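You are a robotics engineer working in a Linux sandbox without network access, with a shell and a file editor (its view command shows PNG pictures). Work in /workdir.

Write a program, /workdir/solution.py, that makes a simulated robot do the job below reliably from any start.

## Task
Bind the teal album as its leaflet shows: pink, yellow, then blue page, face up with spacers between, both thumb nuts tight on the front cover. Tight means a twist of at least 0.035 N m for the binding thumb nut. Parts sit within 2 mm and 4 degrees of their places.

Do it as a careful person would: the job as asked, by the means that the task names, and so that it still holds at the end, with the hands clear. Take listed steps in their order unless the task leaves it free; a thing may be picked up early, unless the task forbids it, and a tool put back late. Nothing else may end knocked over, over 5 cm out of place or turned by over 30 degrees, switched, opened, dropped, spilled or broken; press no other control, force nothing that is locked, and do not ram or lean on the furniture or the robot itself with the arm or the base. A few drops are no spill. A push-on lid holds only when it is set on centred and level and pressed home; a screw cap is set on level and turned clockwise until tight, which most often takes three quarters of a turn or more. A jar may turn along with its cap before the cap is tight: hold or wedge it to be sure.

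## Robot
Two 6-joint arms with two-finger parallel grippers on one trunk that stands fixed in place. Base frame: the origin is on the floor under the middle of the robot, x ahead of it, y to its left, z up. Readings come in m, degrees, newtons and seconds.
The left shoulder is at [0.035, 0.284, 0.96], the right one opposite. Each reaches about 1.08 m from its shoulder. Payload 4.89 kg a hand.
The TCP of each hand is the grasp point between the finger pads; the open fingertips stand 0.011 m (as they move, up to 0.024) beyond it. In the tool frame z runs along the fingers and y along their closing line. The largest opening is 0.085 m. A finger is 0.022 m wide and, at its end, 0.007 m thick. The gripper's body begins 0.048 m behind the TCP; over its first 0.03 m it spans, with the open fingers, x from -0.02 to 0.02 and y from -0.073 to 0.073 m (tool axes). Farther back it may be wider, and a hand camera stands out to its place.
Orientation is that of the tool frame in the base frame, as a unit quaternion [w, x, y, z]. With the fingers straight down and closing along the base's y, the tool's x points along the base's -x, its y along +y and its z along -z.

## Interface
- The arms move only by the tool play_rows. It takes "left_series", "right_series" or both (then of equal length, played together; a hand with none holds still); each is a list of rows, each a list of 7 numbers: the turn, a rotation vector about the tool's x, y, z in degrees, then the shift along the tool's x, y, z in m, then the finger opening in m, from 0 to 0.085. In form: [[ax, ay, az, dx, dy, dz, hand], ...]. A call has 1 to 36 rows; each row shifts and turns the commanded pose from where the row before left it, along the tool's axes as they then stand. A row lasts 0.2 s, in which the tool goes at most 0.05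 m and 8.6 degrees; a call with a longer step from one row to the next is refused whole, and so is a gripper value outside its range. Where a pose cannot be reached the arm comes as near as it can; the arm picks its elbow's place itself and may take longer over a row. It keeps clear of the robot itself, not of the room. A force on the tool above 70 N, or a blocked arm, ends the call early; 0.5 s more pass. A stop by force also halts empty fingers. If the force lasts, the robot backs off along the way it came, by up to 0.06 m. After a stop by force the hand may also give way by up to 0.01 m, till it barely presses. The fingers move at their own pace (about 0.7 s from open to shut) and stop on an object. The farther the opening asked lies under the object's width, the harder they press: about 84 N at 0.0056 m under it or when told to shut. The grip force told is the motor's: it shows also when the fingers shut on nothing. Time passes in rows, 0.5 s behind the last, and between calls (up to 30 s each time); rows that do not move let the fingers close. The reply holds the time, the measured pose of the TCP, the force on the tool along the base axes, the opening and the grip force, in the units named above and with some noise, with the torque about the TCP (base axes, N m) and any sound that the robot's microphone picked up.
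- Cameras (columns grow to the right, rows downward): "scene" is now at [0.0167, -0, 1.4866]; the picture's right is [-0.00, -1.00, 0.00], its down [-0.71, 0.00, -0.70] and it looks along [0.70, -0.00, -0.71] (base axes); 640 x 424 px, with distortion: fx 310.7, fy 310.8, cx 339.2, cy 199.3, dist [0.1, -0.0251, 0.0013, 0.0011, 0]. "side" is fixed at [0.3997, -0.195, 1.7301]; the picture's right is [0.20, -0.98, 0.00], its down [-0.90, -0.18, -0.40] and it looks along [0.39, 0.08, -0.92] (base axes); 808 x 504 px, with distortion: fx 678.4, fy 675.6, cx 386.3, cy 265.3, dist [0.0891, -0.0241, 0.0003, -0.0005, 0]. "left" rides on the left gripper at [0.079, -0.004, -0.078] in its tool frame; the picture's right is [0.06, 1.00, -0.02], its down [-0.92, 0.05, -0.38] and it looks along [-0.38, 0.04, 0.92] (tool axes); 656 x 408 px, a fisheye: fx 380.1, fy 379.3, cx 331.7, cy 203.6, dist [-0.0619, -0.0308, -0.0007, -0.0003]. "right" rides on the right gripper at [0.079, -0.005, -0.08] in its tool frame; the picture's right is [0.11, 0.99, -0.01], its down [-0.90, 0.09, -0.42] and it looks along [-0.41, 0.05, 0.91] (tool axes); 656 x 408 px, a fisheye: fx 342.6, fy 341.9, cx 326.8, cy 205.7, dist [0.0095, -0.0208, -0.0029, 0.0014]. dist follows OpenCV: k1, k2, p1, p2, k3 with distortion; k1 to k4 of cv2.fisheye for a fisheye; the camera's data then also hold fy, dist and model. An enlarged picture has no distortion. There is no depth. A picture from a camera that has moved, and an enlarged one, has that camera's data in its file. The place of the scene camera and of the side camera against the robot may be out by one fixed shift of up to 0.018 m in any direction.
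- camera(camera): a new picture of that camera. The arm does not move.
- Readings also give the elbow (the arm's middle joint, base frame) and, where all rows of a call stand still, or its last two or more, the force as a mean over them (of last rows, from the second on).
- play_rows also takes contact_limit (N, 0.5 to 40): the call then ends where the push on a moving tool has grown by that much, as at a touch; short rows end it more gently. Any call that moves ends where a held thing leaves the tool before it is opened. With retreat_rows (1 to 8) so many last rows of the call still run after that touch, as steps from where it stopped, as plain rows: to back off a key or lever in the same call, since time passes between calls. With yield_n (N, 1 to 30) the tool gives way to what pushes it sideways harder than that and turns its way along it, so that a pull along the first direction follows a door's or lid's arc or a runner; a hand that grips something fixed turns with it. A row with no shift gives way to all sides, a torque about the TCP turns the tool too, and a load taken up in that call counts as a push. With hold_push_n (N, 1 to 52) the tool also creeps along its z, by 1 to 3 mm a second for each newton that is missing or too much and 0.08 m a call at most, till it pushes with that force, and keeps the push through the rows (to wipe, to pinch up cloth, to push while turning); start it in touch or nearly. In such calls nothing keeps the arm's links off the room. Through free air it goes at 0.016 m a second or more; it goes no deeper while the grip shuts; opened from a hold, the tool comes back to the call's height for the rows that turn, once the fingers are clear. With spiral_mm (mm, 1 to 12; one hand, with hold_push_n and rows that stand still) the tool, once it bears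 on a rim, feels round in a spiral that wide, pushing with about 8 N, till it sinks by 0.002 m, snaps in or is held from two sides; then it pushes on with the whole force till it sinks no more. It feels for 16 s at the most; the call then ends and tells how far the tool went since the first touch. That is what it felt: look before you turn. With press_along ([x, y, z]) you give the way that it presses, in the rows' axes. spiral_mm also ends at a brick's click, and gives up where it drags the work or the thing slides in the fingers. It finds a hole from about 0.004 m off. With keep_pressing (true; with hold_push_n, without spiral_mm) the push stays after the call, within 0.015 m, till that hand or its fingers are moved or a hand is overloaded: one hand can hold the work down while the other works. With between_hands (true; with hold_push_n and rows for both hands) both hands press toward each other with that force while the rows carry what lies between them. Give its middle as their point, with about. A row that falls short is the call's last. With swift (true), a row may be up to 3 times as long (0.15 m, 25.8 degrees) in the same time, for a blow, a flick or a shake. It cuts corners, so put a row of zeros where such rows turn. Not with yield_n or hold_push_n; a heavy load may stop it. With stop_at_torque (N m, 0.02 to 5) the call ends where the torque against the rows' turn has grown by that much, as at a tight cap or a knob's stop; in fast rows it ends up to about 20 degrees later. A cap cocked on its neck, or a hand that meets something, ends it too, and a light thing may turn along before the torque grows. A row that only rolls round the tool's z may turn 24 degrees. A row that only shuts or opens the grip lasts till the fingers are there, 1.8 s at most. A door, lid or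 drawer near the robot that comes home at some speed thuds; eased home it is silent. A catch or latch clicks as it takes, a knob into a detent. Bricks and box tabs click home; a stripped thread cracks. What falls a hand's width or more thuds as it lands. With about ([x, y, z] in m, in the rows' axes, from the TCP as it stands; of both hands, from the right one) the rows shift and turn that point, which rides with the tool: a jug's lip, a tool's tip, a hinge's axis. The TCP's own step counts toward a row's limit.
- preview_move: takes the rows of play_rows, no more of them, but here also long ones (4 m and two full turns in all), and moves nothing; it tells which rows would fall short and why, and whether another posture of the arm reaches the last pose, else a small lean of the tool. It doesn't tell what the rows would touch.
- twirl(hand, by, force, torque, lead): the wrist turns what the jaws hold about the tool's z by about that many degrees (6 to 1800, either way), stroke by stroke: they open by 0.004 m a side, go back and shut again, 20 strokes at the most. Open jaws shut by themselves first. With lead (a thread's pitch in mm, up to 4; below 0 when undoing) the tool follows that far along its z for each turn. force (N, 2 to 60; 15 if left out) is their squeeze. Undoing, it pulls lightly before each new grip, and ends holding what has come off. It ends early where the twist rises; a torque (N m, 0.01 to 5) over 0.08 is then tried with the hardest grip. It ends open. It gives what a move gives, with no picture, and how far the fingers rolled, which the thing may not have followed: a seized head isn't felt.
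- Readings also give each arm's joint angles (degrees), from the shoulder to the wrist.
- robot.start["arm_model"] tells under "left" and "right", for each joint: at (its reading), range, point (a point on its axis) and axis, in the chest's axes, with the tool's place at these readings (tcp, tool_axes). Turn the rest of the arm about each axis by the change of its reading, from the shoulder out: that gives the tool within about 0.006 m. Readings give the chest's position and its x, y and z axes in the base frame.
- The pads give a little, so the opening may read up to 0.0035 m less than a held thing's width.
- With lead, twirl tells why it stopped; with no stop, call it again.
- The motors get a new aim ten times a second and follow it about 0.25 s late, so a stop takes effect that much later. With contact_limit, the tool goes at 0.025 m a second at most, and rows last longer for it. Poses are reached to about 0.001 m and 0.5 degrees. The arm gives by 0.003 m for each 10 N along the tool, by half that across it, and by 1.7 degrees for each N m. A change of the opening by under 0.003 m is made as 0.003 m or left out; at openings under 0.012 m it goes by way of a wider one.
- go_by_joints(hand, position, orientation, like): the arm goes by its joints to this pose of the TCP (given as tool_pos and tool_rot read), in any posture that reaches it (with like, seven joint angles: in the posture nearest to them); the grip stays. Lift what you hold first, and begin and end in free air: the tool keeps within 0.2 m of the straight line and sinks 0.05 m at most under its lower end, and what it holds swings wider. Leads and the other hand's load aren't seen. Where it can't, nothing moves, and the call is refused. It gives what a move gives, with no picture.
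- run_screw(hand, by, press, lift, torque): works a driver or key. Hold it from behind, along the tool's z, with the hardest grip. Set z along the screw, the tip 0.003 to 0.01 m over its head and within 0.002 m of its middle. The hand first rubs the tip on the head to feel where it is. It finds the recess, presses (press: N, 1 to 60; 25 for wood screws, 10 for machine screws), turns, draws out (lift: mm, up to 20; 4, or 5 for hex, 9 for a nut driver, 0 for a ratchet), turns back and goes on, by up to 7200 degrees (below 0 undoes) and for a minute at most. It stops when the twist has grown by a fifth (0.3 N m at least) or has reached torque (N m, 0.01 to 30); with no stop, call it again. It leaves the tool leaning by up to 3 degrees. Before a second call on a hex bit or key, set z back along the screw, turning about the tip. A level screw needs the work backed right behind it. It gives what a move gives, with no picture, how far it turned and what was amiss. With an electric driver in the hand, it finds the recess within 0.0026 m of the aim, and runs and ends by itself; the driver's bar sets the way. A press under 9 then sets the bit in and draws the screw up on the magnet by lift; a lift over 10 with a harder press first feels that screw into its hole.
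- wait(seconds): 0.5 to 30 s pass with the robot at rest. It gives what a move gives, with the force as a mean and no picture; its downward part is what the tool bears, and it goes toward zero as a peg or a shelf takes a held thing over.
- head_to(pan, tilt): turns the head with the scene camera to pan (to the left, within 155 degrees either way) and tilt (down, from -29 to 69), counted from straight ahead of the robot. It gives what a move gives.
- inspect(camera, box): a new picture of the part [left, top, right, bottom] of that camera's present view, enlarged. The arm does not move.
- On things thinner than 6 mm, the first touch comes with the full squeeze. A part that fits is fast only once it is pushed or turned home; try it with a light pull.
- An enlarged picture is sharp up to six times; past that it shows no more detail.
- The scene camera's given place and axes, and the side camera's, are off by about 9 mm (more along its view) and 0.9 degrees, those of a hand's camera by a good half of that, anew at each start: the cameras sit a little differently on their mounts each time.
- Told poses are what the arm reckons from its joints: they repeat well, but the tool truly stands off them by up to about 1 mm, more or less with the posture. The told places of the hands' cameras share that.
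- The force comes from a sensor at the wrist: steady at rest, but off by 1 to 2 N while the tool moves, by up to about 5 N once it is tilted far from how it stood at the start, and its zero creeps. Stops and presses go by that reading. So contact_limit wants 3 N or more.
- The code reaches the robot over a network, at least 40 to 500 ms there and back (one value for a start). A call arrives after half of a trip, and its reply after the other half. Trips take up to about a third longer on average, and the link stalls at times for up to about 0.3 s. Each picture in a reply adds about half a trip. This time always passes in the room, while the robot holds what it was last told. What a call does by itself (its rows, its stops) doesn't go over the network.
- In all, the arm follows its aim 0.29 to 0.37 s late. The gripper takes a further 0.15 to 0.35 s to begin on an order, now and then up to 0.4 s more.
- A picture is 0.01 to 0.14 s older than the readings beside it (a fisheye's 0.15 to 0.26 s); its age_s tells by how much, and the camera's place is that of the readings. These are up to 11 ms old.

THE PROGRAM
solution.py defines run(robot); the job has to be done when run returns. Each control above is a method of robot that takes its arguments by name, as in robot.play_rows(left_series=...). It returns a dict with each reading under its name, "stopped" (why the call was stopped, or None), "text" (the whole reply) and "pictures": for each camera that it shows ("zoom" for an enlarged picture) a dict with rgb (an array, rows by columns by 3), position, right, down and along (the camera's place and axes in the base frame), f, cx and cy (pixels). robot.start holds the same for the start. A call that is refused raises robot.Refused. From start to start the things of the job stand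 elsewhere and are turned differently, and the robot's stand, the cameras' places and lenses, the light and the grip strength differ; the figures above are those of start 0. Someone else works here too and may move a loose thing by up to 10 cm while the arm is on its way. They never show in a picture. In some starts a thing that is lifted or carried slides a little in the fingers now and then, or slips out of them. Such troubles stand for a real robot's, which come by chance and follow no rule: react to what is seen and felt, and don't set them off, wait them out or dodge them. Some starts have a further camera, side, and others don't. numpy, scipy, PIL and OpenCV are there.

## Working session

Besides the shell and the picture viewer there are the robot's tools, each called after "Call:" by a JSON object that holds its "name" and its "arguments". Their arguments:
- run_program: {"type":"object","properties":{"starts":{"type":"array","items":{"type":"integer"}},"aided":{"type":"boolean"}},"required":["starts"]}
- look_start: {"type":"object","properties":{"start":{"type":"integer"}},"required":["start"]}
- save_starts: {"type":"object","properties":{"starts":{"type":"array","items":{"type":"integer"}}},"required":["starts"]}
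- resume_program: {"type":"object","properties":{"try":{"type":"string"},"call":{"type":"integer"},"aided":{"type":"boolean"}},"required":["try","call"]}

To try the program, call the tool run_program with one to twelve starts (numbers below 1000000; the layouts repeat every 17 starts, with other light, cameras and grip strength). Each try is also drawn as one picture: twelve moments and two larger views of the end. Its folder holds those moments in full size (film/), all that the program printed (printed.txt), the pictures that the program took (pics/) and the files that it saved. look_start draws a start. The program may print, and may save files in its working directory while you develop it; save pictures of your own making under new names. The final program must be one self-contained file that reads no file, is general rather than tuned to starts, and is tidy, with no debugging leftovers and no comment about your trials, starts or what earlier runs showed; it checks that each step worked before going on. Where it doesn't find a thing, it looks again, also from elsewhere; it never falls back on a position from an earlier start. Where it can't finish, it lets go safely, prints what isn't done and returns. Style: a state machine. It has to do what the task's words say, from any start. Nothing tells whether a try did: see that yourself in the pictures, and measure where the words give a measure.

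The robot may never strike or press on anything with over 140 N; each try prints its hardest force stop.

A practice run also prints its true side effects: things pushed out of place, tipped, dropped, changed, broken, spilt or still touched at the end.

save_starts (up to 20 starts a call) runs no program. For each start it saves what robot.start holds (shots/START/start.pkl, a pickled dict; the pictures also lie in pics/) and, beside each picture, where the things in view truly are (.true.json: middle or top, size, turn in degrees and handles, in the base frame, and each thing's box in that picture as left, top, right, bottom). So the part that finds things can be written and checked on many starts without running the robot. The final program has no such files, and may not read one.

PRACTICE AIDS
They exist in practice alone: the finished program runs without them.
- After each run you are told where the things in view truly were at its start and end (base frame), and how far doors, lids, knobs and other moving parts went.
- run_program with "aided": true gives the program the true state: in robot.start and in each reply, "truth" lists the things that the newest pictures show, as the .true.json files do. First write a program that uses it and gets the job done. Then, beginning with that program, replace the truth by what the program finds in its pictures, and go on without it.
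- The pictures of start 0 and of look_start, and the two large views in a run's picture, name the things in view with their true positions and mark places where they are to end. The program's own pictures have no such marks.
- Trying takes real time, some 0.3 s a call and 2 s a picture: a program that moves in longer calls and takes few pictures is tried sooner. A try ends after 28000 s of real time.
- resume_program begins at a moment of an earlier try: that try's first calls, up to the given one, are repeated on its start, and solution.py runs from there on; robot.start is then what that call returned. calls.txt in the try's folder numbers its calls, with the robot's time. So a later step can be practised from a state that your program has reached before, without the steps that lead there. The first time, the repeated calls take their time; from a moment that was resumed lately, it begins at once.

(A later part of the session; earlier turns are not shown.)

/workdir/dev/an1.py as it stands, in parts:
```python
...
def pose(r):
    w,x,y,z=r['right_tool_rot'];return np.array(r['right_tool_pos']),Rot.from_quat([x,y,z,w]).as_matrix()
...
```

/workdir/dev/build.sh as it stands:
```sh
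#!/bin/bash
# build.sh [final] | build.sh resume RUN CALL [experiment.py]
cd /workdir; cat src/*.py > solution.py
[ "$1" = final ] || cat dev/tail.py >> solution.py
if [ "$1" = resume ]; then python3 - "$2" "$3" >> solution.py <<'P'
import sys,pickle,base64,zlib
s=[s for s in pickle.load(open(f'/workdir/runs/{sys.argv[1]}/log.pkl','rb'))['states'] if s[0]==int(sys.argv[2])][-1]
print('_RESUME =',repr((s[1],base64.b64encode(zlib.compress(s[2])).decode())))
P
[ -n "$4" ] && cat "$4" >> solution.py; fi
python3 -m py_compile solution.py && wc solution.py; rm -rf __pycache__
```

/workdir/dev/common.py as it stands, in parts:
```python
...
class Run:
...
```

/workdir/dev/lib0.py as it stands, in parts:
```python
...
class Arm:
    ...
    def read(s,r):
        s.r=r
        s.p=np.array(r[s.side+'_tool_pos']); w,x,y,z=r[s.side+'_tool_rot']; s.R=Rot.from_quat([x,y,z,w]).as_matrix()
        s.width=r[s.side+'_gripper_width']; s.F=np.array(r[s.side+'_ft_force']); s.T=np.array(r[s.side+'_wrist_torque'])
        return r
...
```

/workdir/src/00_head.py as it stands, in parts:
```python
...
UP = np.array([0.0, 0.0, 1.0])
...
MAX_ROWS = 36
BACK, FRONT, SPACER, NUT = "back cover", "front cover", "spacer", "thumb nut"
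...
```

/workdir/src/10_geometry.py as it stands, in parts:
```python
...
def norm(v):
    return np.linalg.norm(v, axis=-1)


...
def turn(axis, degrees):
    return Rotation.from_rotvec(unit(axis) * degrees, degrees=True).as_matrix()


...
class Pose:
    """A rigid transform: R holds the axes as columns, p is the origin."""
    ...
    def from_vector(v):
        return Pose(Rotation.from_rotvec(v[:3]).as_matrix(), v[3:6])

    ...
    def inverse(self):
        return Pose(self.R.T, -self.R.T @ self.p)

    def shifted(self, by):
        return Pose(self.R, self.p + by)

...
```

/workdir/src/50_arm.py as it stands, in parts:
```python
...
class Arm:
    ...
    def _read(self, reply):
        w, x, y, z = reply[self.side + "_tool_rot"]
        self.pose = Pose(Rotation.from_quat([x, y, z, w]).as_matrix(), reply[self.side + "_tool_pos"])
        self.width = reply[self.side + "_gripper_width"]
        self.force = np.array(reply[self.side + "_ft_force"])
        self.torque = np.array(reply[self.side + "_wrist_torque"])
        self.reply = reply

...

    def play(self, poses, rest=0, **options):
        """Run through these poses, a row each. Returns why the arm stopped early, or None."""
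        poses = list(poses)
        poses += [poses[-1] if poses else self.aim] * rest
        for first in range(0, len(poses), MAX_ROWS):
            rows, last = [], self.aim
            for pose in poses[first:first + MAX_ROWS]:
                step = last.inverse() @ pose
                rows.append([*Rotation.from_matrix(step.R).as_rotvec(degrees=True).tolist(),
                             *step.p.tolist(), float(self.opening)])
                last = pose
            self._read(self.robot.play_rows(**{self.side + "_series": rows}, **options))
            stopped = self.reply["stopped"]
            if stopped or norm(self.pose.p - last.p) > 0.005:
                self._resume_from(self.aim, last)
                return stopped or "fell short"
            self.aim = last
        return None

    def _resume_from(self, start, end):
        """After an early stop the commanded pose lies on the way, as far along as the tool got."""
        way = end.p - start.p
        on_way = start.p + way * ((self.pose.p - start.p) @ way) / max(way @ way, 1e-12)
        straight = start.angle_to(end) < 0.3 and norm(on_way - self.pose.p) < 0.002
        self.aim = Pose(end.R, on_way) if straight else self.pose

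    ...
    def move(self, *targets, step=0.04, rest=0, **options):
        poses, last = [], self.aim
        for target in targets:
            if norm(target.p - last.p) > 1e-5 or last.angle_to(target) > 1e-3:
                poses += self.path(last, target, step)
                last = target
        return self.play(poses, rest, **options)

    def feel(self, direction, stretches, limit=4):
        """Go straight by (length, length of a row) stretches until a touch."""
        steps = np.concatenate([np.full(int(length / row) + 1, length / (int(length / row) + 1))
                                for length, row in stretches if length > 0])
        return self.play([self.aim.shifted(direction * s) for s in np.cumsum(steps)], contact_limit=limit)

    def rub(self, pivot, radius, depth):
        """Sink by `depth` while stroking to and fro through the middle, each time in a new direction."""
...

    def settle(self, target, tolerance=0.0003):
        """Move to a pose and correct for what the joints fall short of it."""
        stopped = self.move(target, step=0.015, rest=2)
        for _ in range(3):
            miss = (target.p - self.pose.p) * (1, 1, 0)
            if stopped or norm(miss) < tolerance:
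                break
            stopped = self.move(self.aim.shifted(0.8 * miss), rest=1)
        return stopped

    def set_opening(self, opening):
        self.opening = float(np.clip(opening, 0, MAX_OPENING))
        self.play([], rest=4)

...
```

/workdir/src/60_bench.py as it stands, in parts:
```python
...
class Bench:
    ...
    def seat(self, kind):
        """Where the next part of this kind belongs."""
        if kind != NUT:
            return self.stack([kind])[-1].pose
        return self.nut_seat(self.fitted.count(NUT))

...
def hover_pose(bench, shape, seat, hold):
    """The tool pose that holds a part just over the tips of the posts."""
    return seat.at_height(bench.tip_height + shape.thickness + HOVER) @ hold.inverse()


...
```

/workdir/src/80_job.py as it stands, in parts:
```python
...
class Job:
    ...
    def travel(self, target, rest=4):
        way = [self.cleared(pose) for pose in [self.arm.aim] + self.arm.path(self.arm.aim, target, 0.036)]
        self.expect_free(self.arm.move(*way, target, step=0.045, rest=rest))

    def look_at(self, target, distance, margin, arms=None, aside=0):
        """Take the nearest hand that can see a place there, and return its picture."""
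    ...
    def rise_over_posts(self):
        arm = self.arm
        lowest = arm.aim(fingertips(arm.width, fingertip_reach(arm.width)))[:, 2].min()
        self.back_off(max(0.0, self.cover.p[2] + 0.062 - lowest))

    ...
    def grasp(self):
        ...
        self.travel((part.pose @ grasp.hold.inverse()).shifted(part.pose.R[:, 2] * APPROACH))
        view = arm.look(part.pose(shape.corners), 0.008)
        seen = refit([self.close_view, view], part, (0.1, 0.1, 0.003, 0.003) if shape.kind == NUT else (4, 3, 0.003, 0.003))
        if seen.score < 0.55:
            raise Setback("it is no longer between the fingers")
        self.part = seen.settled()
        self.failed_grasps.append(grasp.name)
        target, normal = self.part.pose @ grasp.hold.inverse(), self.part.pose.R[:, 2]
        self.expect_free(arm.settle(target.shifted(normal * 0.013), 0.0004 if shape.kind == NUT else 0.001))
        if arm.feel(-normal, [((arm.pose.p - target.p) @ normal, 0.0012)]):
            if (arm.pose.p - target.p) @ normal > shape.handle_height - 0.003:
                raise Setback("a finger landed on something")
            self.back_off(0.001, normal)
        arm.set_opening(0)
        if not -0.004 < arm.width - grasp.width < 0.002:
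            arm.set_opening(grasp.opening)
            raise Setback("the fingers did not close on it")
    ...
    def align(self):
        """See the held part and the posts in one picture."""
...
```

```bash
cd /workdir && cat > dev/x1.py <<'E'
def _x(job):
    arm=job.arm; s=arm.side
    out=[]
    def go(ds,rest=0,**kw):
        R=arm.aim.R
        rows=[[0,0,0,*(R.T@np.array(d)*1e-3).tolist(),0.0] for d in ds]+[[0,0,0,0,0,0,0.0]]*rest
        arm._read(job.robot.play_rows(**{s+'_series':rows},**kw))
        return (arm.pose.p-p0)*1e3
    def f(v): return '(%.1f %.1f %.1f)'%tuple(v)
    p0=arm.pose.p
    go([(0,0,20)],3); p0=arm.pose.p
    print('a updown',' '.join(f(go([(0,0,-1.75*k)]*2)) for k in (1,-1)*8))
    p0=arm.pose.p
    print('a updown rest',' '.join(f(go([(0,0,-1.75*k)]*2,3)) for k in (1,-1)*8))
    p0=arm.pose.p
    print('b zero',' '.join(f(go([],3)) for k in range(4)))
    print('d inone',' '.join(f(go([(0,0,-3.5),(0,0,3.5)]*16,3)) for k in range(5)))
    for ax in range(3):
        p0=arm.pose.p
        print('c 0.2 ax',ax,' '.join(f(go([np.eye(3)[ax]*0.2*k],1)) for k in [1]*10+[-1]*10))
    for ax in range(3):
        p0=arm.pose.p
        print('e 0.6 ax',ax,' '.join(f(go([np.eye(3)[ax]*0.6*k],1)) for k in [1]*5+[-1]*5))
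    p0=arm.pose.p
    print('f 20',' '.join(f(go([(0,0,-5*k)]*4,1)) for k in (1,-1)*6))
    p0=arm.pose.p
    print('g 9 cl',' '.join(f(go([(0,0,-0.75*k)]*12,contact_limit=4)) for k in (1,-1)*5))
    p0=arm.pose.p
    print('h x',' '.join(f(go([(5*k,0,0)]*2,1)) for k in (1,-1)*6))
    p0=arm.pose.p
    print('i y',' '.join(f(go([(0,5*k,0)]*2,1)) for k in (1,-1)*6))
_EXPERIMENT=_x
E
dev/build.sh resume 009_start13 62 dev/x1.py
```

```text
  1730   9691 124891 solution.py
```

Call:
{"name": "resume_program", "arguments": {"try": "009_start13", "call": 62}}

```text
start 13: the program ran to its end; ended at 435 s after 178 calls; force stops 0; side effects: al spacer0 is still touched; picture: runs/010_start13/film.png
truly, at the start (base frame, m): spacer strip middle [0.448, 0.147, 0.746], turned 87.0 degrees; pink album page middle [0.837, -0.206, 0.749], turned -44.0 degrees; spacer strip middle [0.529, 0.218, 0.746], turned -5.0 degrees; yellow album page middle [0.502, -0.025, 0.749], turned -47.0 degrees; spacer strip middle [0.809, -0.434, 0.748], turned 17.0 degrees; blue album page middle [0.59, 0.058, 0.749], turned -50.0 degrees; spacer strip middle [0.963, -0.316, 0.746], turned 84.0 degrees; album front cover middle [0.744, -0.269, 0.75], turned 134.0 degrees; binding thumb nut middle [0.563, -0.152, 0.75], turned -81.0 degrees; binding thumb nut middle [0.622, -0.205, 0.75], turned -139.0 degrees; album parts board middle [0.67, -0.116, 0.741], turned -47.0 degrees; album back cover middle [0.688, -0.101, 0.77], turned -47.0 degrees; album leaflet middle [0.888, 0.063, 0.871], turned -46.0 degrees
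truly, at the end (base frame, m): spacer strip middle [0.636, -0.012, 0.833], turned 134.0 degrees; pink album page middle [0.837, -0.206, 0.749], turned -44.0 degrees; spacer strip middle [0.529, 0.218, 0.746], turned -5.0 degrees; yellow album page middle [0.502, -0.025, 0.749], turned -47.0 degrees; spacer strip middle [0.809, -0.434, 0.748], turned 17.0 degrees; blue album page middle [0.59, 0.058, 0.749], turned -50.0 degrees; spacer strip middle [0.963, -0.316, 0.746], turned 84.0 degrees; album front cover middle [0.744, -0.269, 0.75], turned 134.0 degrees; binding thumb nut middle [0.563, -0.152, 0.75], turned -81.0 degrees; binding thumb nut middle [0.622, -0.205, 0.75], turned -139.0 degrees; album back cover middle [0.688, -0.101, 0.77], turned -47.0 degrees; album parts board middle [0.67, -0.116, 0.741], turned -47.0 degrees; album leaflet middle [0.888, 0.063, 0.871], turned -46.0 degrees
```

```bash
cd /workdir && cat runs/010_start13/notes.txt
```

```text
   > a updown (-0.2 0.0 -4.0) (-0.2 0.1 0.0) (-0.1 0.0 -3.6) (-0.1 -0.2 0.2) (0.0 -0.3 -3.6) (0.0 -0.2 -0.7) (0.0 -0.2 -3.3) (0.0 -0.3 -0.6) (-1.0 0.0 -3.6) (0.1 -0.3 -0.4) (-0.1 -0.2 -3.6) (0.0 -0.3 0.4) (0.1 -0.4 -3.6) (-0.1 -0.4 -0.2) (-0.1 -0.3 -3.2) (-0.1 -0.4 -0.1)
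   > a updown rest (0.0 0.1 -2.8) (0.2 0.1 0.2) (0.1 0.1 -3.0) (0.1 0.0 0.2) (0.1 0.1 -3.5) (0.1 -0.2 0.3) (0.1 -0.3 -3.5) (0.2 0.0 -0.3) (-0.7 0.1 -3.4) (-0.5 0.0 -0.4) (-0.4 0.1 -3.4) (-0.4 0.0 -0.4) (-0.5 0.0 -3.7) (-0.3 0.0 0.4) (-0.2 -0.1 -3.3) (-0.3 -0.2 -0.3)
   > b zero (0.0 0.0 0.0) (0.0 0.0 0.0) (0.0 0.0 0.0) (0.0 0.0 0.0)
   > d inone (0.2 -0.1 0.3) (-0.1 0.3 0.5) (0.2 0.1 -0.1) (0.4 -0.1 -0.2) (0.1 -0.1 0.0)
   > c 0.2 ax 0 (0.0 0.0 0.0) (0.0 0.0 0.0) (0.0 0.0 0.0) (0.0 0.0 0.0) (0.0 0.0 0.0) (0.9 0.4 0.3) (0.9 0.4 0.4) (0.9 0.4 0.4) (0.9 0.4 0.4) (0.9 0.4 0.4) (0.9 0.4 0.4) (0.9 0.4 0.4) (0.9 0.4 0.4) (0.9 0.4 0.4) (0.9 0.4 0.4) (0.9 0.4 0.4) (0.9 0.4 0.4) (0.9 0.4 0.4) (-0.3 0.6 0.1) (-0.3 0.6 0.1)
   > c 0.2 ax 1 (0.0 0.0 0.0) (0.0 0.1 0.0) (0.0 0.0 0.0) (0.0 0.1 0.0) (0.0 0.1 0.0) (0.1 1.0 0.0) (0.0 1.0 0.0) (0.1 1.0 0.0) (0.1 1.0 0.0) (0.1 1.0 0.0) (0.1 1.0 0.0) (0.1 1.0 0.0) (0.1 1.0 0.0) (0.1 1.0 0.0) (0.1 1.0 0.0) (0.2 0.3 0.2) (0.2 0.3 0.3) (0.2 0.3 0.2) (0.2 0.3 0.2) (0.2 0.3 0.2)
   > c 0.2 ax 2 (0.0 0.0 0.1) (0.0 0.0 0.0) (0.0 -0.4 0.5) (0.0 -0.3 0.5) (0.0 -0.3 0.5) (-0.1 -0.4 1.3) (-0.1 -0.4 1.2) (-0.1 -0.4 1.2) (-0.1 -0.4 1.3) (0.1 -0.5 2.3) (0.1 -0.5 2.2) (0.0 -0.5 1.5) (0.0 -0.6 1.7) (0.0 -0.5 1.7) (0.0 -0.6 1.7) (0.0 -0.7 0.4) (0.0 -0.6 0.5) (0.0 -0.6 0.5) (0.0 -0.7 0.5) (0.0 -0.7 0.5)
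   > e 0.6 ax 0 (0.0 0.0 0.0) (1.1 0.1 -0.2) (2.1 -0.1 0.0) (2.1 -0.1 0.1) (3.0 -0.3 0.0) (2.0 -0.1 0.1) (2.0 -0.1 0.0) (1.0 -0.2 0.1) (1.0 -0.2 0.1) (0.0 0.1 0.0)
   > e 0.6 ax 1 (0.2 1.0 0.1) (0.2 1.0 0.1) (0.3 2.0 -0.1) (0.3 2.0 -0.1) (0.5 3.0 0.0) (0.5 3.0 0.0) (0.3 2.0 0.2) (0.2 0.9 0.1) (0.3 1.0 0.1) (0.0 0.1 -0.2)
   > e 0.6 ax 2 (0.0 0.0 0.1) (0.3 0.0 1.3) (0.2 0.0 1.3) (0.0 -0.1 2.3) (0.0 -0.1 2.3) (0.0 -0.1 2.3) (0.0 -0.1 2.3) (0.1 0.0 1.1) (-0.1 -0.1 0.2) (-0.1 -0.1 0.3)
   > f 20 (0.1 0.0 -20.2) (-0.1 0.2 -0.8) (0.2 0.2 -20.9) (0.0 0.1 -0.5) (-0.1 0.1 -20.8) (0.1 -0.1 -0.5) (0.0 0.1 -20.7) (0.1 -0.1 -0.6) (-0.1 0.2 -21.1) (0.1 0.1 -0.4) (-0.2 0.2 -20.5) (0.0 0.0 -0.1)
   > g 9 cl (-0.1 0.0 -9.0) (0.3 -0.1 -0.6) (-0.7 0.3 -9.0) (-0.2 0.0 -0.9) (-0.4 0.1 -9.0) (0.1 -0.1 -0.3) (-0.2 -0.2 -8.9) (0.3 -0.4 -0.8) (0.2 -0.3 -8.9) (0.6 0.7 -0.3)
   > h x (9.1 -0.1 -0.7) (-0.5 -0.8 -0.5) (9.5 -0.5 -0.3) (-0.5 -0.6 0.0) (9.0 -0.5 -0.5) (-0.6 -0.3 0.2) (9.0 -0.5 -0.4) (-0.1 -0.3 -0.5) (9.4 -0.6 -0.1) (-0.6 -0.9 0.3) (9.2 0.0 -0.5) (-0.4 -0.4 -0.2)
   > i y (0.0 10.1 0.1) (-0.2 -0.1 0.1) (0.0 9.9 -0.1) (0.1 0.1 -0.5) (-0.1 9.9 0.2) (-0.5 0.2 0.3) (-0.3 10.2 0.0) (0.3 -0.2 0.5) (-0.4 9.5 0.1) (-0.1 -0.4 -0.2) (-0.3 9.9 0.1) (-0.4 -0.2 0.5)
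```

```bash
cd /workdir && cat > dev/x1.py <<'E'
def _x(job):
    arm=job.arm; s=arm.side
    rng=np.random.default_rng(0)
    def err():
        return np.r_[(arm.pose.p-arm.aim.p)*1e3, Rotation.from_matrix(arm.pose.R@arm.aim.R.T).as_rotvec(degrees=True)]
    def rep(t,E):
        E=np.array(E); print('x',t,'mean',E.mean(0).round(2),'std',E.std(0).round(2),'z',E[:,2].round(1))
    base=arm.aim.shifted(UP*0.015)
    arm.move(base,rest=2)
    E=[]
    for k in range(6):
        arm.move(base); arm.rub(base.p+(0.05,0,0),0.0012,0.0035); E.append(err())
    rep('rub',E)
    for row,n,kw in ((0.0008,10,{}),(0.0022,4,{}),(0.003,3,{}),(0.005,2,{}),(0.01,1,{}),(0.003,3,dict(contact_limit=4)),(0.003,1,{})):
        E=[]
        for k in range(8):
            t=base.shifted(np.append(rng.uniform(-.002,.002,2),0))
            arm.play([t.shifted(UP*row*n)])
            arm.play([t.shifted(UP*row*(n-1-i)) for i in range(n)],rest=1,**kw); E.append(err())
        rep(f'row {row} {n} {kw}',E)
    for kick in (0,1.2,3,8):
        E=[]
        for k in range(8):
            t=Pose(Rotation.from_rotvec(rng.uniform(-1,1,3),degrees=True).as_matrix()@base.R,base.p+np.append(rng.uniform(-.002,.002,2),0))
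            arm.play([Pose(turn(UP,kick*0.5)@t.R,t.p+UP*0.01),Pose(turn(UP,kick)@t.R,t.p+UP*0.01),t.shifted(UP*0.005),t],rest=1); E.append(err())
        rep(f'kick {kick}',E)
_EXPERIMENT=_x
E
dev/build.sh resume 009_start13 62 dev/x1.py
```

```text
  1725   9636 124836 solution.py
```

Call:
{"name": "resume_program", "arguments": {"try": "009_start13", "call": 62}}

```text
start 13: the program ran to its end; ended at 406 s after 156 calls; force stops 0; side effects: al spacer0 is still touched; picture: runs/011_start13/film.png
truly, at the start (base frame, m): spacer strip middle [0.448, 0.147, 0.746], turned 87.0 degrees; pink album page middle [0.837, -0.206, 0.749], turned -44.0 degrees; spacer strip middle [0.529, 0.218, 0.746], turned -5.0 degrees; yellow album page middle [0.502, -0.025, 0.749], turned -47.0 degrees; spacer strip middle [0.809, -0.434, 0.748], turned 17.0 degrees; blue album page middle [0.59, 0.058, 0.749], turned -50.0 degrees; spacer strip middle [0.963, -0.316, 0.746], turned 84.0 degrees; album front cover middle [0.744, -0.269, 0.75], turned 134.0 degrees; binding thumb nut middle [0.563, -0.152, 0.75], turned -81.0 degrees; binding thumb nut middle [0.622, -0.205, 0.75], turned -139.0 degrees; album parts board middle [0.67, -0.116, 0.741], turned -47.0 degrees; album back cover middle [0.688, -0.101, 0.77], turned -47.0 degrees; album leaflet middle [0.888, 0.063, 0.871], turned -46.0 degrees
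truly, at the end (base frame, m): spacer strip middle [0.633, -0.014, 0.826], turned 133.0 degrees; pink album page middle [0.837, -0.206, 0.749], turned -44.0 degrees; spacer strip middle [0.529, 0.218, 0.746], turned -5.0 degrees; yellow album page middle [0.502, -0.025, 0.749], turned -47.0 degrees; spacer strip middle [0.809, -0.434, 0.748], turned 17.0 degrees; blue album page middle [0.59, 0.058, 0.749], turned -50.0 degrees; spacer strip middle [0.963, -0.316, 0.746], turned 84.0 degrees; album front cover middle [0.744, -0.269, 0.75], turned 134.0 degrees; binding thumb nut middle [0.563, -0.152, 0.75], turned -81.0 degrees; binding thumb nut middle [0.622, -0.205, 0.75], turned -139.0 degrees; album back cover middle [0.688, -0.101, 0.77], turned -47.0 degrees; album parts board middle [0.67, -0.116, 0.741], turned -47.0 degrees; album leaflet middle [0.888, 0.063, 0.871], turned -46.0 degrees
```

```bash
cd /workdir && cat runs/011_start13/notes.txt
```

```text
   > x rub mean [ 1.27 -0.73  0.05  0.13 -0.05  0.34] std [0.34 0.17 0.74 0.05 0.02 0.07] z [-0.9 -0.7 -0.4  0.4  0.7  1.1]
   > x row 0.0008 10 {} mean [ 0.57 -1.54  0.91  0.09 -0.06  0.24] std [0.65 0.36 0.21 0.   0.   0.  ] z [1.1 0.9 0.8 1.3 0.6 0.9 0.8 0.7]
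   > x row 0.0022 4 {} mean [-0.42 -2.19  0.54  0.1  -0.08  0.24] std [0.15 0.14 0.19 0.01 0.04 0.  ] z [0.7 0.3 0.7 0.7 0.4 0.7 0.5 0.2]
   > x row 0.003 3 {} mean [-0.95 -2.13  0.23  0.09 -0.06  0.24] std [0.4  0.33 0.15 0.   0.   0.  ] z [ 0.2  0.3  0.3 -0.1  0.4  0.1  0.2  0.3]
   > x row 0.005 2 {} mean [-1.55 -2.08 -0.02  0.09 -0.06  0.23] std [0.3  0.32 0.19 0.   0.   0.04] z [ 0.2 -0.1  0.2  0.  -0.1 -0.2 -0.4  0.1]
   > x row 0.01 1 {} mean [-1.71 -1.63 -0.48  0.09 -0.06  0.24] std [0.25 0.19 0.25 0.   0.   0.  ] z [ 0.  -0.3 -0.4 -0.4 -0.7 -0.7 -0.7 -0.8]
   > x row 0.003 3 {'contact_limit': 4} mean [-2.61 -1.69 -0.84  0.19 -0.03  0.25] std [0.48 0.18 0.21 0.04 0.01 0.  ] z [-0.5 -0.9 -0.7 -1.2 -1.1 -0.9 -0.8 -0.8]
   > x row 0.003 1 {} mean [-3.07 -2.07 -1.06  0.19 -0.03  0.25] std [0.24 0.14 0.12 0.04 0.01 0.  ] z [-1.  -1.1 -1.1 -1.1 -0.8 -1.2 -1.2 -1.1]
   > x kick 0 mean [-2.95 -1.93 -1.37 -0.05  0.1   0.03] std [0.24 0.16 0.18 0.1  0.07 0.15] z [-1.5 -1.5 -1.7 -1.3 -1.2 -1.2 -1.2 -1.5]
   > x kick 1.2 mean [-2.95 -2.07 -1.67 -0.04  0.04  0.07] std [0.16 0.31 0.18 0.09 0.13 0.17] z [-1.3 -1.8 -1.6 -1.9 -1.7 -1.9 -1.6 -1.7]
   > x kick 3 mean [-2.98 -2.17 -2.14  0.01 -0.04  0.06] std [0.14 0.27 0.18 0.1  0.09 0.07] z [-2.  -2.1 -1.9 -2.3 -2.1 -2.3 -2.5 -2.1]
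   > x kick 8 mean [-2.88 -2.43 -2.47  0.04 -0.06  0.17] std [0.2  0.24 0.24 0.11 0.12 0.05] z [-2.2 -2.1 -2.3 -2.5 -2.7 -2.7 -2.8 -2.6]
```

```bash
cd /workdir && cat > dev/drift2.py <<'E'
exec(open('/workdir/dev/common.py').read())
r=Run(sys.argv[1])
def P(x,s):
    w,x_,y,z=x[s+'_tool_rot'];return Pose(Rotation.from_quat([x_,y,z,w]).as_matrix(),x[s+'_tool_pos'])
s='left'
R0=P(r.log[0][2],s).R
for name,f in dict(none=lambda v:v,r4=lambda v:np.round(v,4),r5=lambda v:np.round(v,5),r3=lambda v:np.round(v,3),t4=lambda v:np.trunc(v*1e4)/1e4,f4=lambda v:np.floor(v*1e4)/1e4).items():
    aim=P(r.log[0][2],s);E=[]
    for k,(n,kw,q) in enumerate(r.log[1:],2):
        for row in kw[s+'_series']:
            aim=aim@Pose(Rotation.from_rotvec(row[:3],degrees=True).as_matrix(),f(np.array(row[3:6])))
        E.append((P(q,s).p-aim.p)*1e3)
    E=np.array(E);print(name,E.std(0).round(2),E[-1].round(1))
    if name=='none': E0=E
for k in range(76,110):
    rows=np.array(r.log[k+1][1]['left_series'])
    print(k,len(rows),(rows[0,3:6]*1e3).round(3),(R0.T@(E0[k]-E0[k-1])).round(1),(R0.T@E0[k]).round(1),r.log[k+1][2]['chest position'],r.log[k+1][2]['left_joint angles'])
E
python3 dev/drift2.py 011_start13
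```

```text
none [1.39 0.49 0.97] [-3.8 -2.2 -2.1]
r4 [0.27 0.26 0.22] [-0.3 -0.  -0.3]
r5 [1.24 0.59 0.92] [-3.  -2.8 -1.7]
r3 [10.66 12.28  3.29] [-35.1 -46.1 -15.9]
t4 [3.17 3.43 6.55] [-10.  -13.4 -28. ]
f4 [10.42  1.28  9.15] [-46.8   3.2 -39.6]
76 2 [ 0.864 -0.05   9.963] [-0.  -0.1 -0.4] [ 2.1  0.9 -0.7] [0.0001, -0.0001, 0.96] [28.0, 39.0, 0.0, 81.9, 122.1, 95.0, 71.8]
77 1 [-1.319  1.106 -9.918] [-0.2 -0.3  0.9] [2.  0.5 0.2] [0.0001, -0.0001, 0.96] [28.0, 38.3, 0.0, 81.6, 121.1, 94.9, 71.7]
78 2 [ 0.864 -0.05   9.963] [ 0.4 -0.2 -0.6] [ 2.4  0.4 -0.4] [0.0001, -0.0001, 0.96] [28.0, 39.0, 0.0, 82.0, 122.2, 95.0, 71.8]
79 1 [  0.957  -2.83  -10.135] [ 0.1  0.9 -0.2] [ 2.5  1.3 -0.6] [0.0001, -0.0001, 0.96] [28.2, 38.5, 0.0, 81.1, 120.8, 95.0, 72.0]
80 2 [ 0.864 -0.05   9.963] [-0.  -0.5  0.3] [ 2.5  0.8 -0.3] [0.0001, -0.0001, 0.96] [28.2, 39.2, 0.0, 81.5, 122.0, 95.0, 72.0]
81 1 [-3.883  1.701 -9.693] [ 0.  -0.1  0. ] [ 2.5  0.7 -0.3] [0.0001, -0.0001, 0.96] [27.9, 38.4, 0.0, 81.2, 120.9, 94.9, 71.7]
82 2 [ 0.864 -0.05   9.963] [ 0.1 -0.1 -0. ] [ 2.6  0.7 -0.3] [0.0001, -0.0001, 0.96] [27.9, 39.1, 0.0, 81.7, 122.1, 94.9, 71.7]
83 1 [ -0.394   0.65  -10.   ] [0.  0.  0.3] [ 2.6  0.7 -0. ] [-0.0, -0.0001, 0.96] [28.0, 38.4, 0.0, 81.4, 121.0, 94.9, 71.7]
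84 2 [ 0.864 -0.05   9.963] [ 0.1 -0.1 -0. ] [ 2.7  0.6 -0. ] [0.0001, -0.0001, 0.96] [27.9, 39.1, 0.0, 81.9, 122.2, 94.9, 71.7]
85 1 [  0.419  -1.648 -10.082] [ 0.1  0.3 -0.3] [ 2.8  0.9 -0.3] [0.0001, -0.0001, 0.96] [28.1, 38.5, 0.0, 81.2, 120.9, 95.0, 71.9]
86 2 [ 0.864 -0.05   9.963] [-0.3 -0.2  0.3] [ 2.5  0.7 -0. ] [0.0001, -0.0001, 0.96] [28.1, 39.2, 0.0, 81.6, 122.1, 95.0, 71.9]
87 1 [-2.777  1.368 -9.79 ] [0.1 0.5 0.2] [2.6 1.2 0.2] [0.0001, -0.0001, 0.96] [27.9, 38.4, 0.0, 81.5, 121.1, 94.9, 71.7]
88 2 [ 0.864 -0.05   9.963] [-0.1 -0.1 -0.2] [ 2.5  1.1 -0. ] [0.0001, -0.0001, 0.96] [27.9, 39.0, 0.0, 81.9, 122.2, 94.9, 71.7]
89 1 [ -0.343  -2.407 -10.02 ] [-0.   0.3  0. ] [ 2.5  1.5 -0. ] [0.0001, -0.0001, 0.96] [28.0, 38.6, 0.0, 81.0, 120.9, 94.9, 71.8]
90 2 [ 0.864 -0.05   9.963] [ 0.4 -0.2  0.1] [2.8 1.2 0.1] [0.0001, -0.0001, 0.96] [28.0, 39.4, 0.0, 81.4, 122.0, 95.0, 71.8]
91 1 [-0.328  0.681 -9.002] [ 0.3  0.2 -0.1] [ 3.1  1.4 -0.1] [0.0001, -0.0001, 0.96] [28.0, 38.6, 0.0, 81.2, 121.0, 95.0, 71.8]
92 4 [ 0.259 -0.015  2.989] [-0.4 -0.5 -0.2] [ 2.7  1.  -0.2] [0.0001, -0.0001, 0.96] [28.0, 39.2, 0.0, 81.5, 122.0, 95.0, 71.8]
93 1 [-0.91   1.51  -8.947] [0.1 0.3 0.6] [2.9 1.3 0.4] [-0.0, -0.0001, 0.96] [28.0, 38.5, 0.0, 81.5, 121.2, 94.9, 71.8]
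94 4 [ 0.259 -0.015  2.989] [-0.1 -0.3 -0.2] [2.7 1.  0.2] [0.0001, -0.0001, 0.96] [28.0, 39.1, 0.0, 81.8, 122.2, 95.0, 71.8]
95 1 [-0.305  0.212 -9.006] [0.  0.6 0.1] [2.7 1.6 0.3] [0.0001, -0.0001, 0.96] [28.0, 38.4, 0.0, 81.6, 121.2, 94.9, 71.8]
96 4 [ 0.259 -0.015  2.989] [ 0.1 -0.1 -0.3] [ 2.8  1.5 -0. ] [0.0001, -0.0001, 0.96] [28.0, 39.0, 0.0, 82.0, 122.2, 95.0, 71.8]
97 1 [-2.176 -0.201 -8.846] [-0.   0.   0.1] [2.8 1.5 0.1] [0.0001, -0.0001, 0.96] [27.9, 38.4, 0.0, 81.5, 121.2, 94.9, 71.7]
98 4 [ 0.259 -0.015  2.989] [ 0.3 -0.2  0.4] [3.  1.3 0.4] [0.0001, -0.0001, 0.96] [27.9, 39.1, 0.0, 81.9, 122.2, 95.0, 71.7]
99 1 [ 1.502  1.102 -9.159] [-0.3 -0.1 -0.2] [2.7 1.2 0.3] [0.0001, -0.0001, 0.96] [28.1, 38.3, 0.0, 81.7, 121.3, 95.0, 71.9]
100 4 [ 0.259 -0.015  2.989] [0.8 0.5 0. ] [3.5 1.6 0.3] [0.0001, -0.0001, 0.96] [28.1, 38.9, 0.0, 82.3, 122.4, 95.0, 71.9]
101 1 [-3.779 -1.505 -8.714] [-0.3 -0.6 -0.4] [ 3.2  1.  -0.1] [0.0001, -0.0001, 0.96] [27.9, 38.6, 0.0, 81.2, 121.1, 94.9, 71.7]
102 4 [ 0.259 -0.015  2.989] [0.7 0.6 0.1] [3.9 1.6 0.1] [0.0001, -0.0001, 0.96] [28.0, 39.1, 0.0, 81.8, 122.2, 94.9, 71.7]
103 1 [ 2.144  2.261 -9.208] [-0.1 -0.4  0.6] [3.8 1.3 0.7] [-0.0, -0.0001, 0.96] [28.1, 38.3, 0.0, 81.9, 121.4, 95.0, 71.9]
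104 4 [ 0.259 -0.015  2.989] [-0.3  0.1 -0.7] [3.5 1.4 0. ] [0.0001, -0.0001, 0.96] [28.1, 38.9, 0.0, 82.3, 122.4, 95.0, 71.9]
105 1 [-3.824 -2.351 -8.714] [0.3 0.3 0.5] [3.8 1.7 0.5] [0.0001, -0.0001, 0.96] [27.9, 38.5, 0.0, 81.4, 121.2, 94.9, 71.7]
106 4 [ 0.259 -0.015  2.989] [-0.1 -0.1 -0.5] [ 3.7  1.7 -0. ] [0.0001, -0.0001, 0.96] [27.9, 39.1, 0.0, 81.8, 122.2, 94.9, 71.7]
107 1 [ 2.101  2.356 -3.182] [-0.2 -0.3  0.4] [3.5 1.3 0.4] [0.0001, -0.0001, 0.96] [28.1, 38.7, 0.0, 82.2, 122.1, 95.0, 71.8]
108 2 [ 0.259 -0.015  2.989] [ 0.3 -0.1 -0.2] [3.8 1.3 0.2] [0.0001, -0.0001, 0.96] [28.1, 38.9, 0.0, 82.3, 122.4, 95.0, 71.9]
109 1 [-1.986 -2.465 -2.851] [-0.2  0.1  0.2] [3.6 1.3 0.4] [0.0001, -0.0001, 0.96] [28.0, 39.0, 0.0, 81.6, 121.8, 94.9, 71.8]
```

```bash
cd /workdir && cat > dev/drift2.py <<'E'
exec(open('/workdir/dev/common.py').read())
def P(x,s):
    w,x_,y,z=x[s+'_tool_rot'];return Pose(Rotation.from_quat([x_,y,z,w]).as_matrix(),x[s+'_tool_pos'])
def errs(r,s,nd,start):
    aim=start;E=[]
    for k,(n,kw,q) in enumerate(r.log,1):
        if n!='play_rows' or s+'_series' not in kw: continue
        if q['stopped']: break
        for row in kw[s+'_series']:
            aim=aim@Pose(Rotation.from_rotvec(np.round(row[:3],nd),degrees=True).as_matrix(),np.round(row[3:6],4))
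        m=P(q,s);E.append(np.r_[(m.p-aim.p)*1e3,Rotation.from_matrix(m.R@aim.R.T).as_rotvec(degrees=True)])
    return np.array(E),aim
for name in('009_start19','009_start14','009_start13','009_start0'):
  r=Run(name)
  for s in('left','right'):
    for nd in (1,2,3,4):
        E,_=errs(r,s,nd,P(r.start,s));print(name,s,nd,len(E),E.mean(0).round(2),E.std(0).round(2))
r=Run('011_start13');E,_=errs(r,'left',4,P(r.start,'left'));E-=np.median(E,0)
k=len(E)-32
for i,t in enumerate(['.8x10','2.2x4','3x3','5x2','10x1','3x3cl','3x1']):
    e=E[k-112+16*i+1:k-112+16*i+16:2];print(t,e.mean(0).round(2),e.std(0).round(2))
for i in range(4):
    e=E[k+8*i:k+8*i+8];print('kick',i,e.mean(0).round(2),e.std(0).round(2))
E
python3 dev/drift2.py
```

```text
009_start19 left 1 103 [ 1.01  0.35  1.03 -0.21 -0.12 -0.47] [1.37 1.37 0.64 0.14 0.22 0.21]
009_start19 left 2 103 [-0.22  0.3  -0.03  0.05  0.04  0.  ] [0.29 0.3  0.31 0.13 0.12 0.18]
009_start19 left 3 103 [-0.4   0.08  0.19 -0.03  0.02 -0.03] [0.32 0.32 0.35 0.13 0.12 0.18]
009_start19 left 4 103 [-0.38  0.07  0.19 -0.03  0.03 -0.02] [0.31 0.31 0.35 0.13 0.12 0.18]
009_start19 right 1 80 [ 4.46  3.76  1.4   0.74 -0.92 -0.65] [3.65 1.83 2.37 0.23 0.35 0.25]
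009_start19 right 2 80 [-0.09  0.18  0.19  0.05 -0.    0.11] [0.34 0.29 0.31 0.14 0.16 0.14]
009_start19 right 3 80 [ 0.13  0.06  0.14  0.08 -0.03  0.13] [0.36 0.3  0.39 0.13 0.16 0.14]
009_start19 right 4 80 [ 0.17  0.04  0.11  0.08 -0.03  0.13] [0.37 0.3  0.38 0.14 0.16 0.14]
009_start14 left 1 29 [ 0.1   3.22 -4.5   0.45  0.42 -0.06] [0.77 1.75 3.5  0.21 0.29 0.19]
009_start14 left 2 29 [-0.18  0.11  0.02  0.02 -0.06  0.05] [0.3  0.25 0.33 0.14 0.1  0.13]
009_start14 left 3 29 [-0.04  0.19  0.04  0.05 -0.13 -0.04] [0.53 0.43 0.37 0.15 0.1  0.13]
009_start14 left 4 29 [-0.02  0.19  0.05  0.05 -0.13 -0.03] [0.52 0.42 0.37 0.15 0.1  0.13]
009_start14 right 1 56 [-2.93  1.31 -0.61  0.4   0.25  0.84] [1.89 1.58 1.08 0.19 0.24 0.36]
009_start14 right 2 56 [-0.08  0.    0.35  0.03 -0.01  0.09] [0.28 0.29 0.71 0.14 0.15 0.15]
009_start14 right 3 56 [-0.08 -0.04  0.16  0.03 -0.02  0.09] [0.27 0.29 0.71 0.14 0.15 0.15]
009_start14 right 4 56 [-0.09 -0.03  0.17  0.03 -0.02  0.08] [0.27 0.29 0.71 0.14 0.15 0.15]
009_start13 left 1 21 [ 2.78  0.28  1.28 -0.21 -0.97 -0.13] [2.23 1.65 4.29 0.37 0.27 0.22]
009_start13 left 2 21 [-0.22 -0.13 -0.03 -0.01 -0.03  0.06] [0.42 0.26 0.34 0.18 0.09 0.15]
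009_start13 left 3 21 [-0.32 -0.15 -0.14 -0.01 -0.03  0.07] [0.44 0.26 0.37 0.19 0.09 0.15]
009_start13 left 4 21 [-0.31 -0.14 -0.12 -0.   -0.03  0.07] [0.43 0.26 0.37 0.19 0.09 0.15]
009_start13 right 1 119 [-1.04 -0.68 -0.09 -0.16 -0.08 -0.07] [2.   1.06 3.26 0.38 0.55 0.33]
009_start13 right 2 119 [-0.31 -0.14 -0.23 -0.2  -0.11  0.15] [0.34 0.36 0.53 0.16 0.13 0.18]
009_start13 right 3 119 [-0.67 -0.11 -0.24 -0.26 -0.12  0.24] [0.52 0.49 0.58 0.17 0.13 0.19]
009_start13 right 4 119 [-0.66 -0.09 -0.22 -0.25 -0.12  0.24] [0.52 0.5  0.56 0.17 0.13 0.19]
009_start0 left 1 25 [-0.37  0.51  0.51  0.1   0.09 -0.02] [0.97 0.49 0.96 0.26 0.22 0.15]
009_start0 left 2 25 [-0.29  0.37 -0.04 -0.03 -0.02 -0.01] [0.29 0.25 0.26 0.1  0.09 0.11]
009_start0 left 3 25 [ 0.03  0.62 -0.2   0.03 -0.07 -0.06] [0.38 0.37 0.32 0.1  0.1  0.13]
009_start0 left 4 25 [ 0.06  0.62 -0.2   0.02 -0.07 -0.05] [0.39 0.37 0.31 0.1  0.1  0.13]
009_start0 right 1 38 [-3.85  2.8  -0.96 -0.24  0.35  0.47] [2.05 1.47 1.42 0.17 0.25 0.31]
009_start0 right 2 38 [-0.59  1.25  0.3   0.04 -0.12  0.14] [0.49 0.82 0.41 0.12 0.13 0.14]
009_start0 right 3 38 [-0.8   1.34  0.2   0.02 -0.12  0.15] [0.5  0.8  0.34 0.11 0.13 0.13]
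009_start0 right 4 38 [-0.79  1.34  0.22  0.02 -0.12  0.15] [0.5  0.8  0.34 0.11 0.13 0.13]
.8x10 [ 0.24 -0.05  0.03  0.   -0.04  0.  ] [0.19 0.22 0.18 0.   0.   0.  ]
2.2x4 [ 0.25 -0.15  0.08  0.01 -0.06 -0.  ] [0.21 0.13 0.17 0.01 0.04 0.  ]
3x3 [ 0.32  0.12  0.14  0.   -0.04  0.  ] [0.24 0.29 0.15 0.   0.   0.  ]
5x2 [ 0.03 -0.08  0.13  0.   -0.04 -0.01] [0.26 0.23 0.18 0.   0.   0.04]
10x1 [ 0.05  0.04 -0.02  0.   -0.04  0.  ] [0.14 0.18 0.16 0.   0.   0.  ]
3x3cl [-0.07  0.13  0.03  0.09 -0.01  0.  ] [0.28 0.15 0.19 0.04 0.01 0.  ]
3x1 [-0.06 -0.05  0.09  0.09 -0.01  0.  ] [0.21 0.15 0.13 0.04 0.01 0.  ]
kick 0 [ 0.03  0.11  0.06 -0.14  0.12 -0.21] [0.23 0.14 0.2  0.1  0.07 0.15]
kick 1 [-0.   -0.    0.07 -0.14  0.06 -0.17] [0.18 0.35 0.18 0.09 0.13 0.17]
kick 2 [-0.15 -0.07  0.02 -0.08 -0.02 -0.18] [0.13 0.22 0.15 0.1  0.09 0.07]
kick 3 [-0.06 -0.06  0.01 -0.05 -0.04 -0.08] [0.23 0.2  0.17 0.11 0.12 0.05]
```

```bash
cd /workdir && python3 - <<'E'
import re
f='src/50_arm.py';s=open(f).read()
old=s[s.index("    def play(self"):s.index("    def _resume_from")]
new='''    def play(self, poses, rest=0, **options):
        """Run through these poses, a row each. Returns why the arm stopped early, or None."""
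        poses = list(poses) + [None] * rest
        for first in range(0, len(poses), MAX_ROWS):
            rows, last = [], self.aim
            for pose in poses[first:first + MAX_ROWS]:
                # The controller rounds each row, so what is cut off is carried into the next one.
                step = last.inverse() @ (pose or last)
                spin, shift = Rotation.from_matrix(step.R).as_rotvec(degrees=True).round(2), step.p.round(4)
                rows.append([*spin.tolist(), *shift.tolist(), float(self.opening)])
                last = last @ Pose.from_vector([*np.radians(spin), *shift])
            self._read(self.robot.play_rows(**{self.side + "_series": rows}, **options))
            stopped = self.reply["stopped"]
            if stopped or norm(self.pose.p - last.p) > 0.005:
                self._resume_from(self.aim, last)
                return stopped or "fell short"
            self.aim = last
        return None

    def reconcile(self):
        """In free air, draw the reckoned aim toward the measured pose."""
        miss = Rotation.from_matrix(self.pose.R @ self.aim.R.T).as_rotvec()
        self.aim = Pose(Rotation.from_rotvec(0.25 * miss).as_matrix() @ self.aim.R, (self.aim.p + self.pose.p) / 2)

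'''
s=s.replace(old,new)
old=s[s.index("    def settle(self"):s.index("    def set_opening")]
new='''    def settle(self, target, way_in):
        """Come to a pose through free air in two straight stages, each correcting the one before."""
        for share in (1, 0.5, 0):
            stopped = self.move(target.shifted(-share * way_in), step=0.015, rest=1)
            if stopped:
                return stopped
            self.reconcile()
        return None

'''
s=s.replace(old,new);open(f,'w').write(s)
f='src/80_job.py';s=open(f).read()
s=s.replace("""step=0.045, rest=rest))
""","""step=0.045, rest=rest))
        self.arm.reconcile()
""")
s=s.replace("arm.settle(target.shifted(normal * 0.013), 0.0004 if shape.kind == NUT else 0.001)","arm.settle(target.shifted(normal * 0.013), -0.008 * normal)")
open(f,'w').write(s)
E
cat > dev/x1.py <<'E'
def _x(job):
    arm,bench,shape=job.arm,job.bench,job.shape
    arm.aim=arm.pose
    for dx,dy in [(0,0),(0,0),(.4,0),(-.4,0),(0,.4),(0,-.4),(.8,0),(-.8,0),(0,.8),(0,-.8),(1.2,0),(-1.2,0),(0,1.2),(0,-1.2),(1.7,0),(-1.7,0),(0,1.7),(0,-1.7),(0,0)]:
        a0=bench.album
        job.align()
        moved=a0.inverse()(bench.album.p)*1e3
        hover = hover_pose(bench, shape, job.seat, job.hold).shifted(bench.album.R@np.array([dx,dy,0])*1e-3)
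        arm.settle(hover,-UP*0.006)
        def rel(): 
            p=arm.pose@job.hold
            return np.r_[(bench.album.inverse()(p.p)-(0,0,bench.kit.post_height+shape.thickness))*1e3,(p.yaw-job.seat.yaw)].round(1)
        r0=rel()
        st=arm.feel(-UP,[(0.024,0.0012)],limit=3)
        print('x',dx,dy,'albummoved',moved.round(1),'hover',r0,'end',rel(),'STOP' if st else 'free',arm.force,arm.torque)
        job.rise_over_posts()
_EXPERIMENT=_x
E
dev/build.sh resume 009_start13 62 dev/x1.py
```

```text
  1720   9645 124769 solution.py
```

Call:
{"name": "resume_program", "arguments": {"try": "009_start13", "call": 62}}

```text
start 13: the program ran to its end; ended at 364 s after 133 calls; force stops 0; side effects: al spacer0 is still touched; picture: runs/012_start13/film.png
truly, at the start (base frame, m): spacer strip middle [0.448, 0.147, 0.746], turned 87.0 degrees; pink album page middle [0.837, -0.206, 0.749], turned -44.0 degrees; spacer strip middle [0.529, 0.218, 0.746], turned -5.0 degrees; yellow album page middle [0.502, -0.025, 0.749], turned -47.0 degrees; spacer strip middle [0.809, -0.434, 0.748], turned 17.0 degrees; blue album page middle [0.59, 0.058, 0.749], turned -50.0 degrees; spacer strip middle [0.963, -0.316, 0.746], turned 84.0 degrees; album front cover middle [0.744, -0.269, 0.75], turned 134.0 degrees; binding thumb nut middle [0.563, -0.152, 0.75], turned -81.0 degrees; binding thumb nut middle [0.622, -0.205, 0.75], turned -139.0 degrees; album parts board middle [0.67, -0.116, 0.741], turned -47.0 degrees; album back cover middle [0.688, -0.101, 0.77], turned -47.0 degrees; album leaflet middle [0.888, 0.063, 0.871], turned -46.0 degrees
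truly, at the end (base frame, m): spacer strip middle [0.651, -0.061, 0.813], turned 133.0 degrees; pink album page middle [0.837, -0.206, 0.749], turned -44.0 degrees; spacer strip middle [0.529, 0.218, 0.746], turned -5.0 degrees; yellow album page middle [0.502, -0.025, 0.749], turned -47.0 degrees; spacer strip middle [0.809, -0.434, 0.748], turned 17.0 degrees; blue album page middle [0.59, 0.058, 0.749], turned -50.0 degrees; spacer strip middle [0.963, -0.316, 0.746], turned 84.0 degrees; album front cover middle [0.744, -0.269, 0.75], turned 134.0 degrees; binding thumb nut middle [0.563, -0.152, 0.75], turned -81.0 degrees; binding thumb nut middle [0.622, -0.205, 0.75], turned -139.0 degrees; album back cover middle [0.688, -0.101, 0.77], turned -47.0 degrees; album parts board middle [0.67, -0.116, 0.741], turned -47.0 degrees; album leaflet middle [0.888, 0.063, 0.871], turned -46.0 degrees
truly, parts that move: pink pizza box right side turns from 90 (shut) to 0 (open) degrees: -0 at the start, -0 to -0 on the way, -0 at the end; pink pizza box right front ear turns from 90 (shut) to 0 (open) degrees: -0 at the start, -0 to -0 on the way, -0 at the end
```

```bash
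cd /workdir && grep -v stopped runs/012_start13/notes.txt
```

```text
   > x 0 0 albummoved [-0.1 -0.2  0.1] hover [0.2 0.1 3.6 0.1] end [  0.1  -0.4 -20.3   0.1] free [ 0.1  0.4 -0.3] [-0.02 -0.01  0.  ]
   > x 0 0 albummoved [ 0.1  0.  -0.1] hover [-0.4 -0.4  3.9 -0.3] end [ -0.1  -0.2 -20.   -0.3] free [-0.1  0.4 -0.1] [-0.03 -0.02  0.01]
   > x 0.4 0 albummoved [-0.1  0.1  0.1] hover [ 0.2  0.   4.2 -0.1] end [ 0.3  0.1 -9.3 -0.1] STOP [ 0.  -0.2  0.3] [ 0.05 -0.05  0.01]
   > x -0.4 0 albummoved [ 0. -0. -0.] hover [-0.1  0.1  3.8 -0.2] end [  0.2   0.1 -19.8  -0.2] free [0.  0.1 0.1] [0.01 0.   0.03]
   > x 0 0.4 albummoved [ 0.1 -0.   0. ] hover [-0.2  1.1  4.2 -0.1] end [-0.1  0.8 -9.6 -0.1] STOP [-0.2  0.3  0.4] [-0.02 -0.04  0.  ]
   > x 0 -0.4 albummoved [-0.  -0.1 -0.1] hover [ 0.2 -0.2  3.8 -0. ] end [ 0.5 -0.3 -9.2 -0. ] STOP [-0.2  0.1  0.6] [ 0.   -0.06  0.01]
   > x 0.8 0 albummoved [-0.1  0.1 -0.1] hover [ 1.7  0.4  4.  -0. ] end [ 1.   0.9 -1.  -0. ] STOP [-0.4  0.1  0.3] [ 0.06 -0.03  0.01]
   > x -0.8 0 albummoved [0.  0.2 0. ] hover [-0.3  0.3  4.  -0. ] end [-0.5 -0.1 -9.1 -0. ] STOP [-0.3  0.   0.5] [ 0.01 -0.04  0.02]
   > x 0 0.8 albummoved [ 0.1 -0.   0.2] hover [-0.1  0.8  4.2  0.1] end [ 0.   0.6 -9.6  0.1] STOP [-0.1 -0.2  0.5] [ 0.07 -0.01  0.02]
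   > x 0 -0.8 albummoved [-0.2 -0.1 -0.3] hover [ 0.1 -0.9  4.4  0.2] end [ 0.2 -0.9 -9.   0.2] STOP [-0.2  0.   0.6] [ 0.04 -0.04  0.01]
   > x 1.2 0 albummoved [-0.  -0.2 -0.1] hover [ 1.9 -0.2  4.4  0.1] end [ 1.7 -0.2 -0.3  0.1] STOP [-0.4  0.2  0.5] [ 0.03 -0.05  0.02]
   > x -1.2 0 albummoved [-0.  -0.   0.3] hover [-0.7 -0.1  4.1  0. ] end [-1.1  0.3 -9.2  0. ] STOP [-0.3  0.1  0.5] [ 0.02 -0.06  0.02]
   > x 0 1.2 albummoved [-0.4  0.  -0.1] hover [-0.2  1.9  3.9  0.1] end [-0.3  1.8 -0.6  0.1] STOP [-0.2 -0.1  1. ] [ 0.04 -0.03  0.02]
   > x 0 -1.2 albummoved [-0.3  0.1  0.3] hover [ 0.3 -1.6  4.1  0.1] end [ 0.5 -1.1 -1.4  0.1] STOP [ 0.2  0.5 -0.1] [ 0.02 -0.08  0.01]
   > x 1.7 0 albummoved [ 0.1 -0.2 -0.3] hover [ 1.6 -0.1  4.2  0. ] end [ 2.  -0.2 -0.6  0. ] STOP [ 0.  -0.1  0.7] [ 0.03 -0.02  0.02]
   > x -1.7 0 albummoved [-0.1  0.1  0.2] hover [-2.  -0.4  4.  -0.3] end [-2.1 -0.6 -0.4 -0.2] STOP [-0.4  0.1  0.8] [ 0.   -0.05 -0.01]
   > x 0 1.7 albummoved [ 0.2 -0.1 -0.4] hover [-0.3  1.2  3.5 -0.3] end [-0.4  1.5 -0.  -0.3] STOP [-0.5  0.4  0.5] [-0.02 -0.05  0.  ]
   > x 0 -1.7 albummoved [-0.  -0.2  0.4] hover [-0.2 -1.7  3.8  0.3] end [ 0.  -1.4 -0.6  0.3] STOP [-0.3 -0.2 -0.3] [ 0.06 -0.04  0.02]
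   > x 0 0 albummoved [-0.1 -0.  -0.1] hover [0.4 0.3 4.2 0.2] end [ 0.8  0.7 -1.8  0.1] STOP [-0.3  0.  -0.4] [ 0.04 -0.04 -0.01]
```

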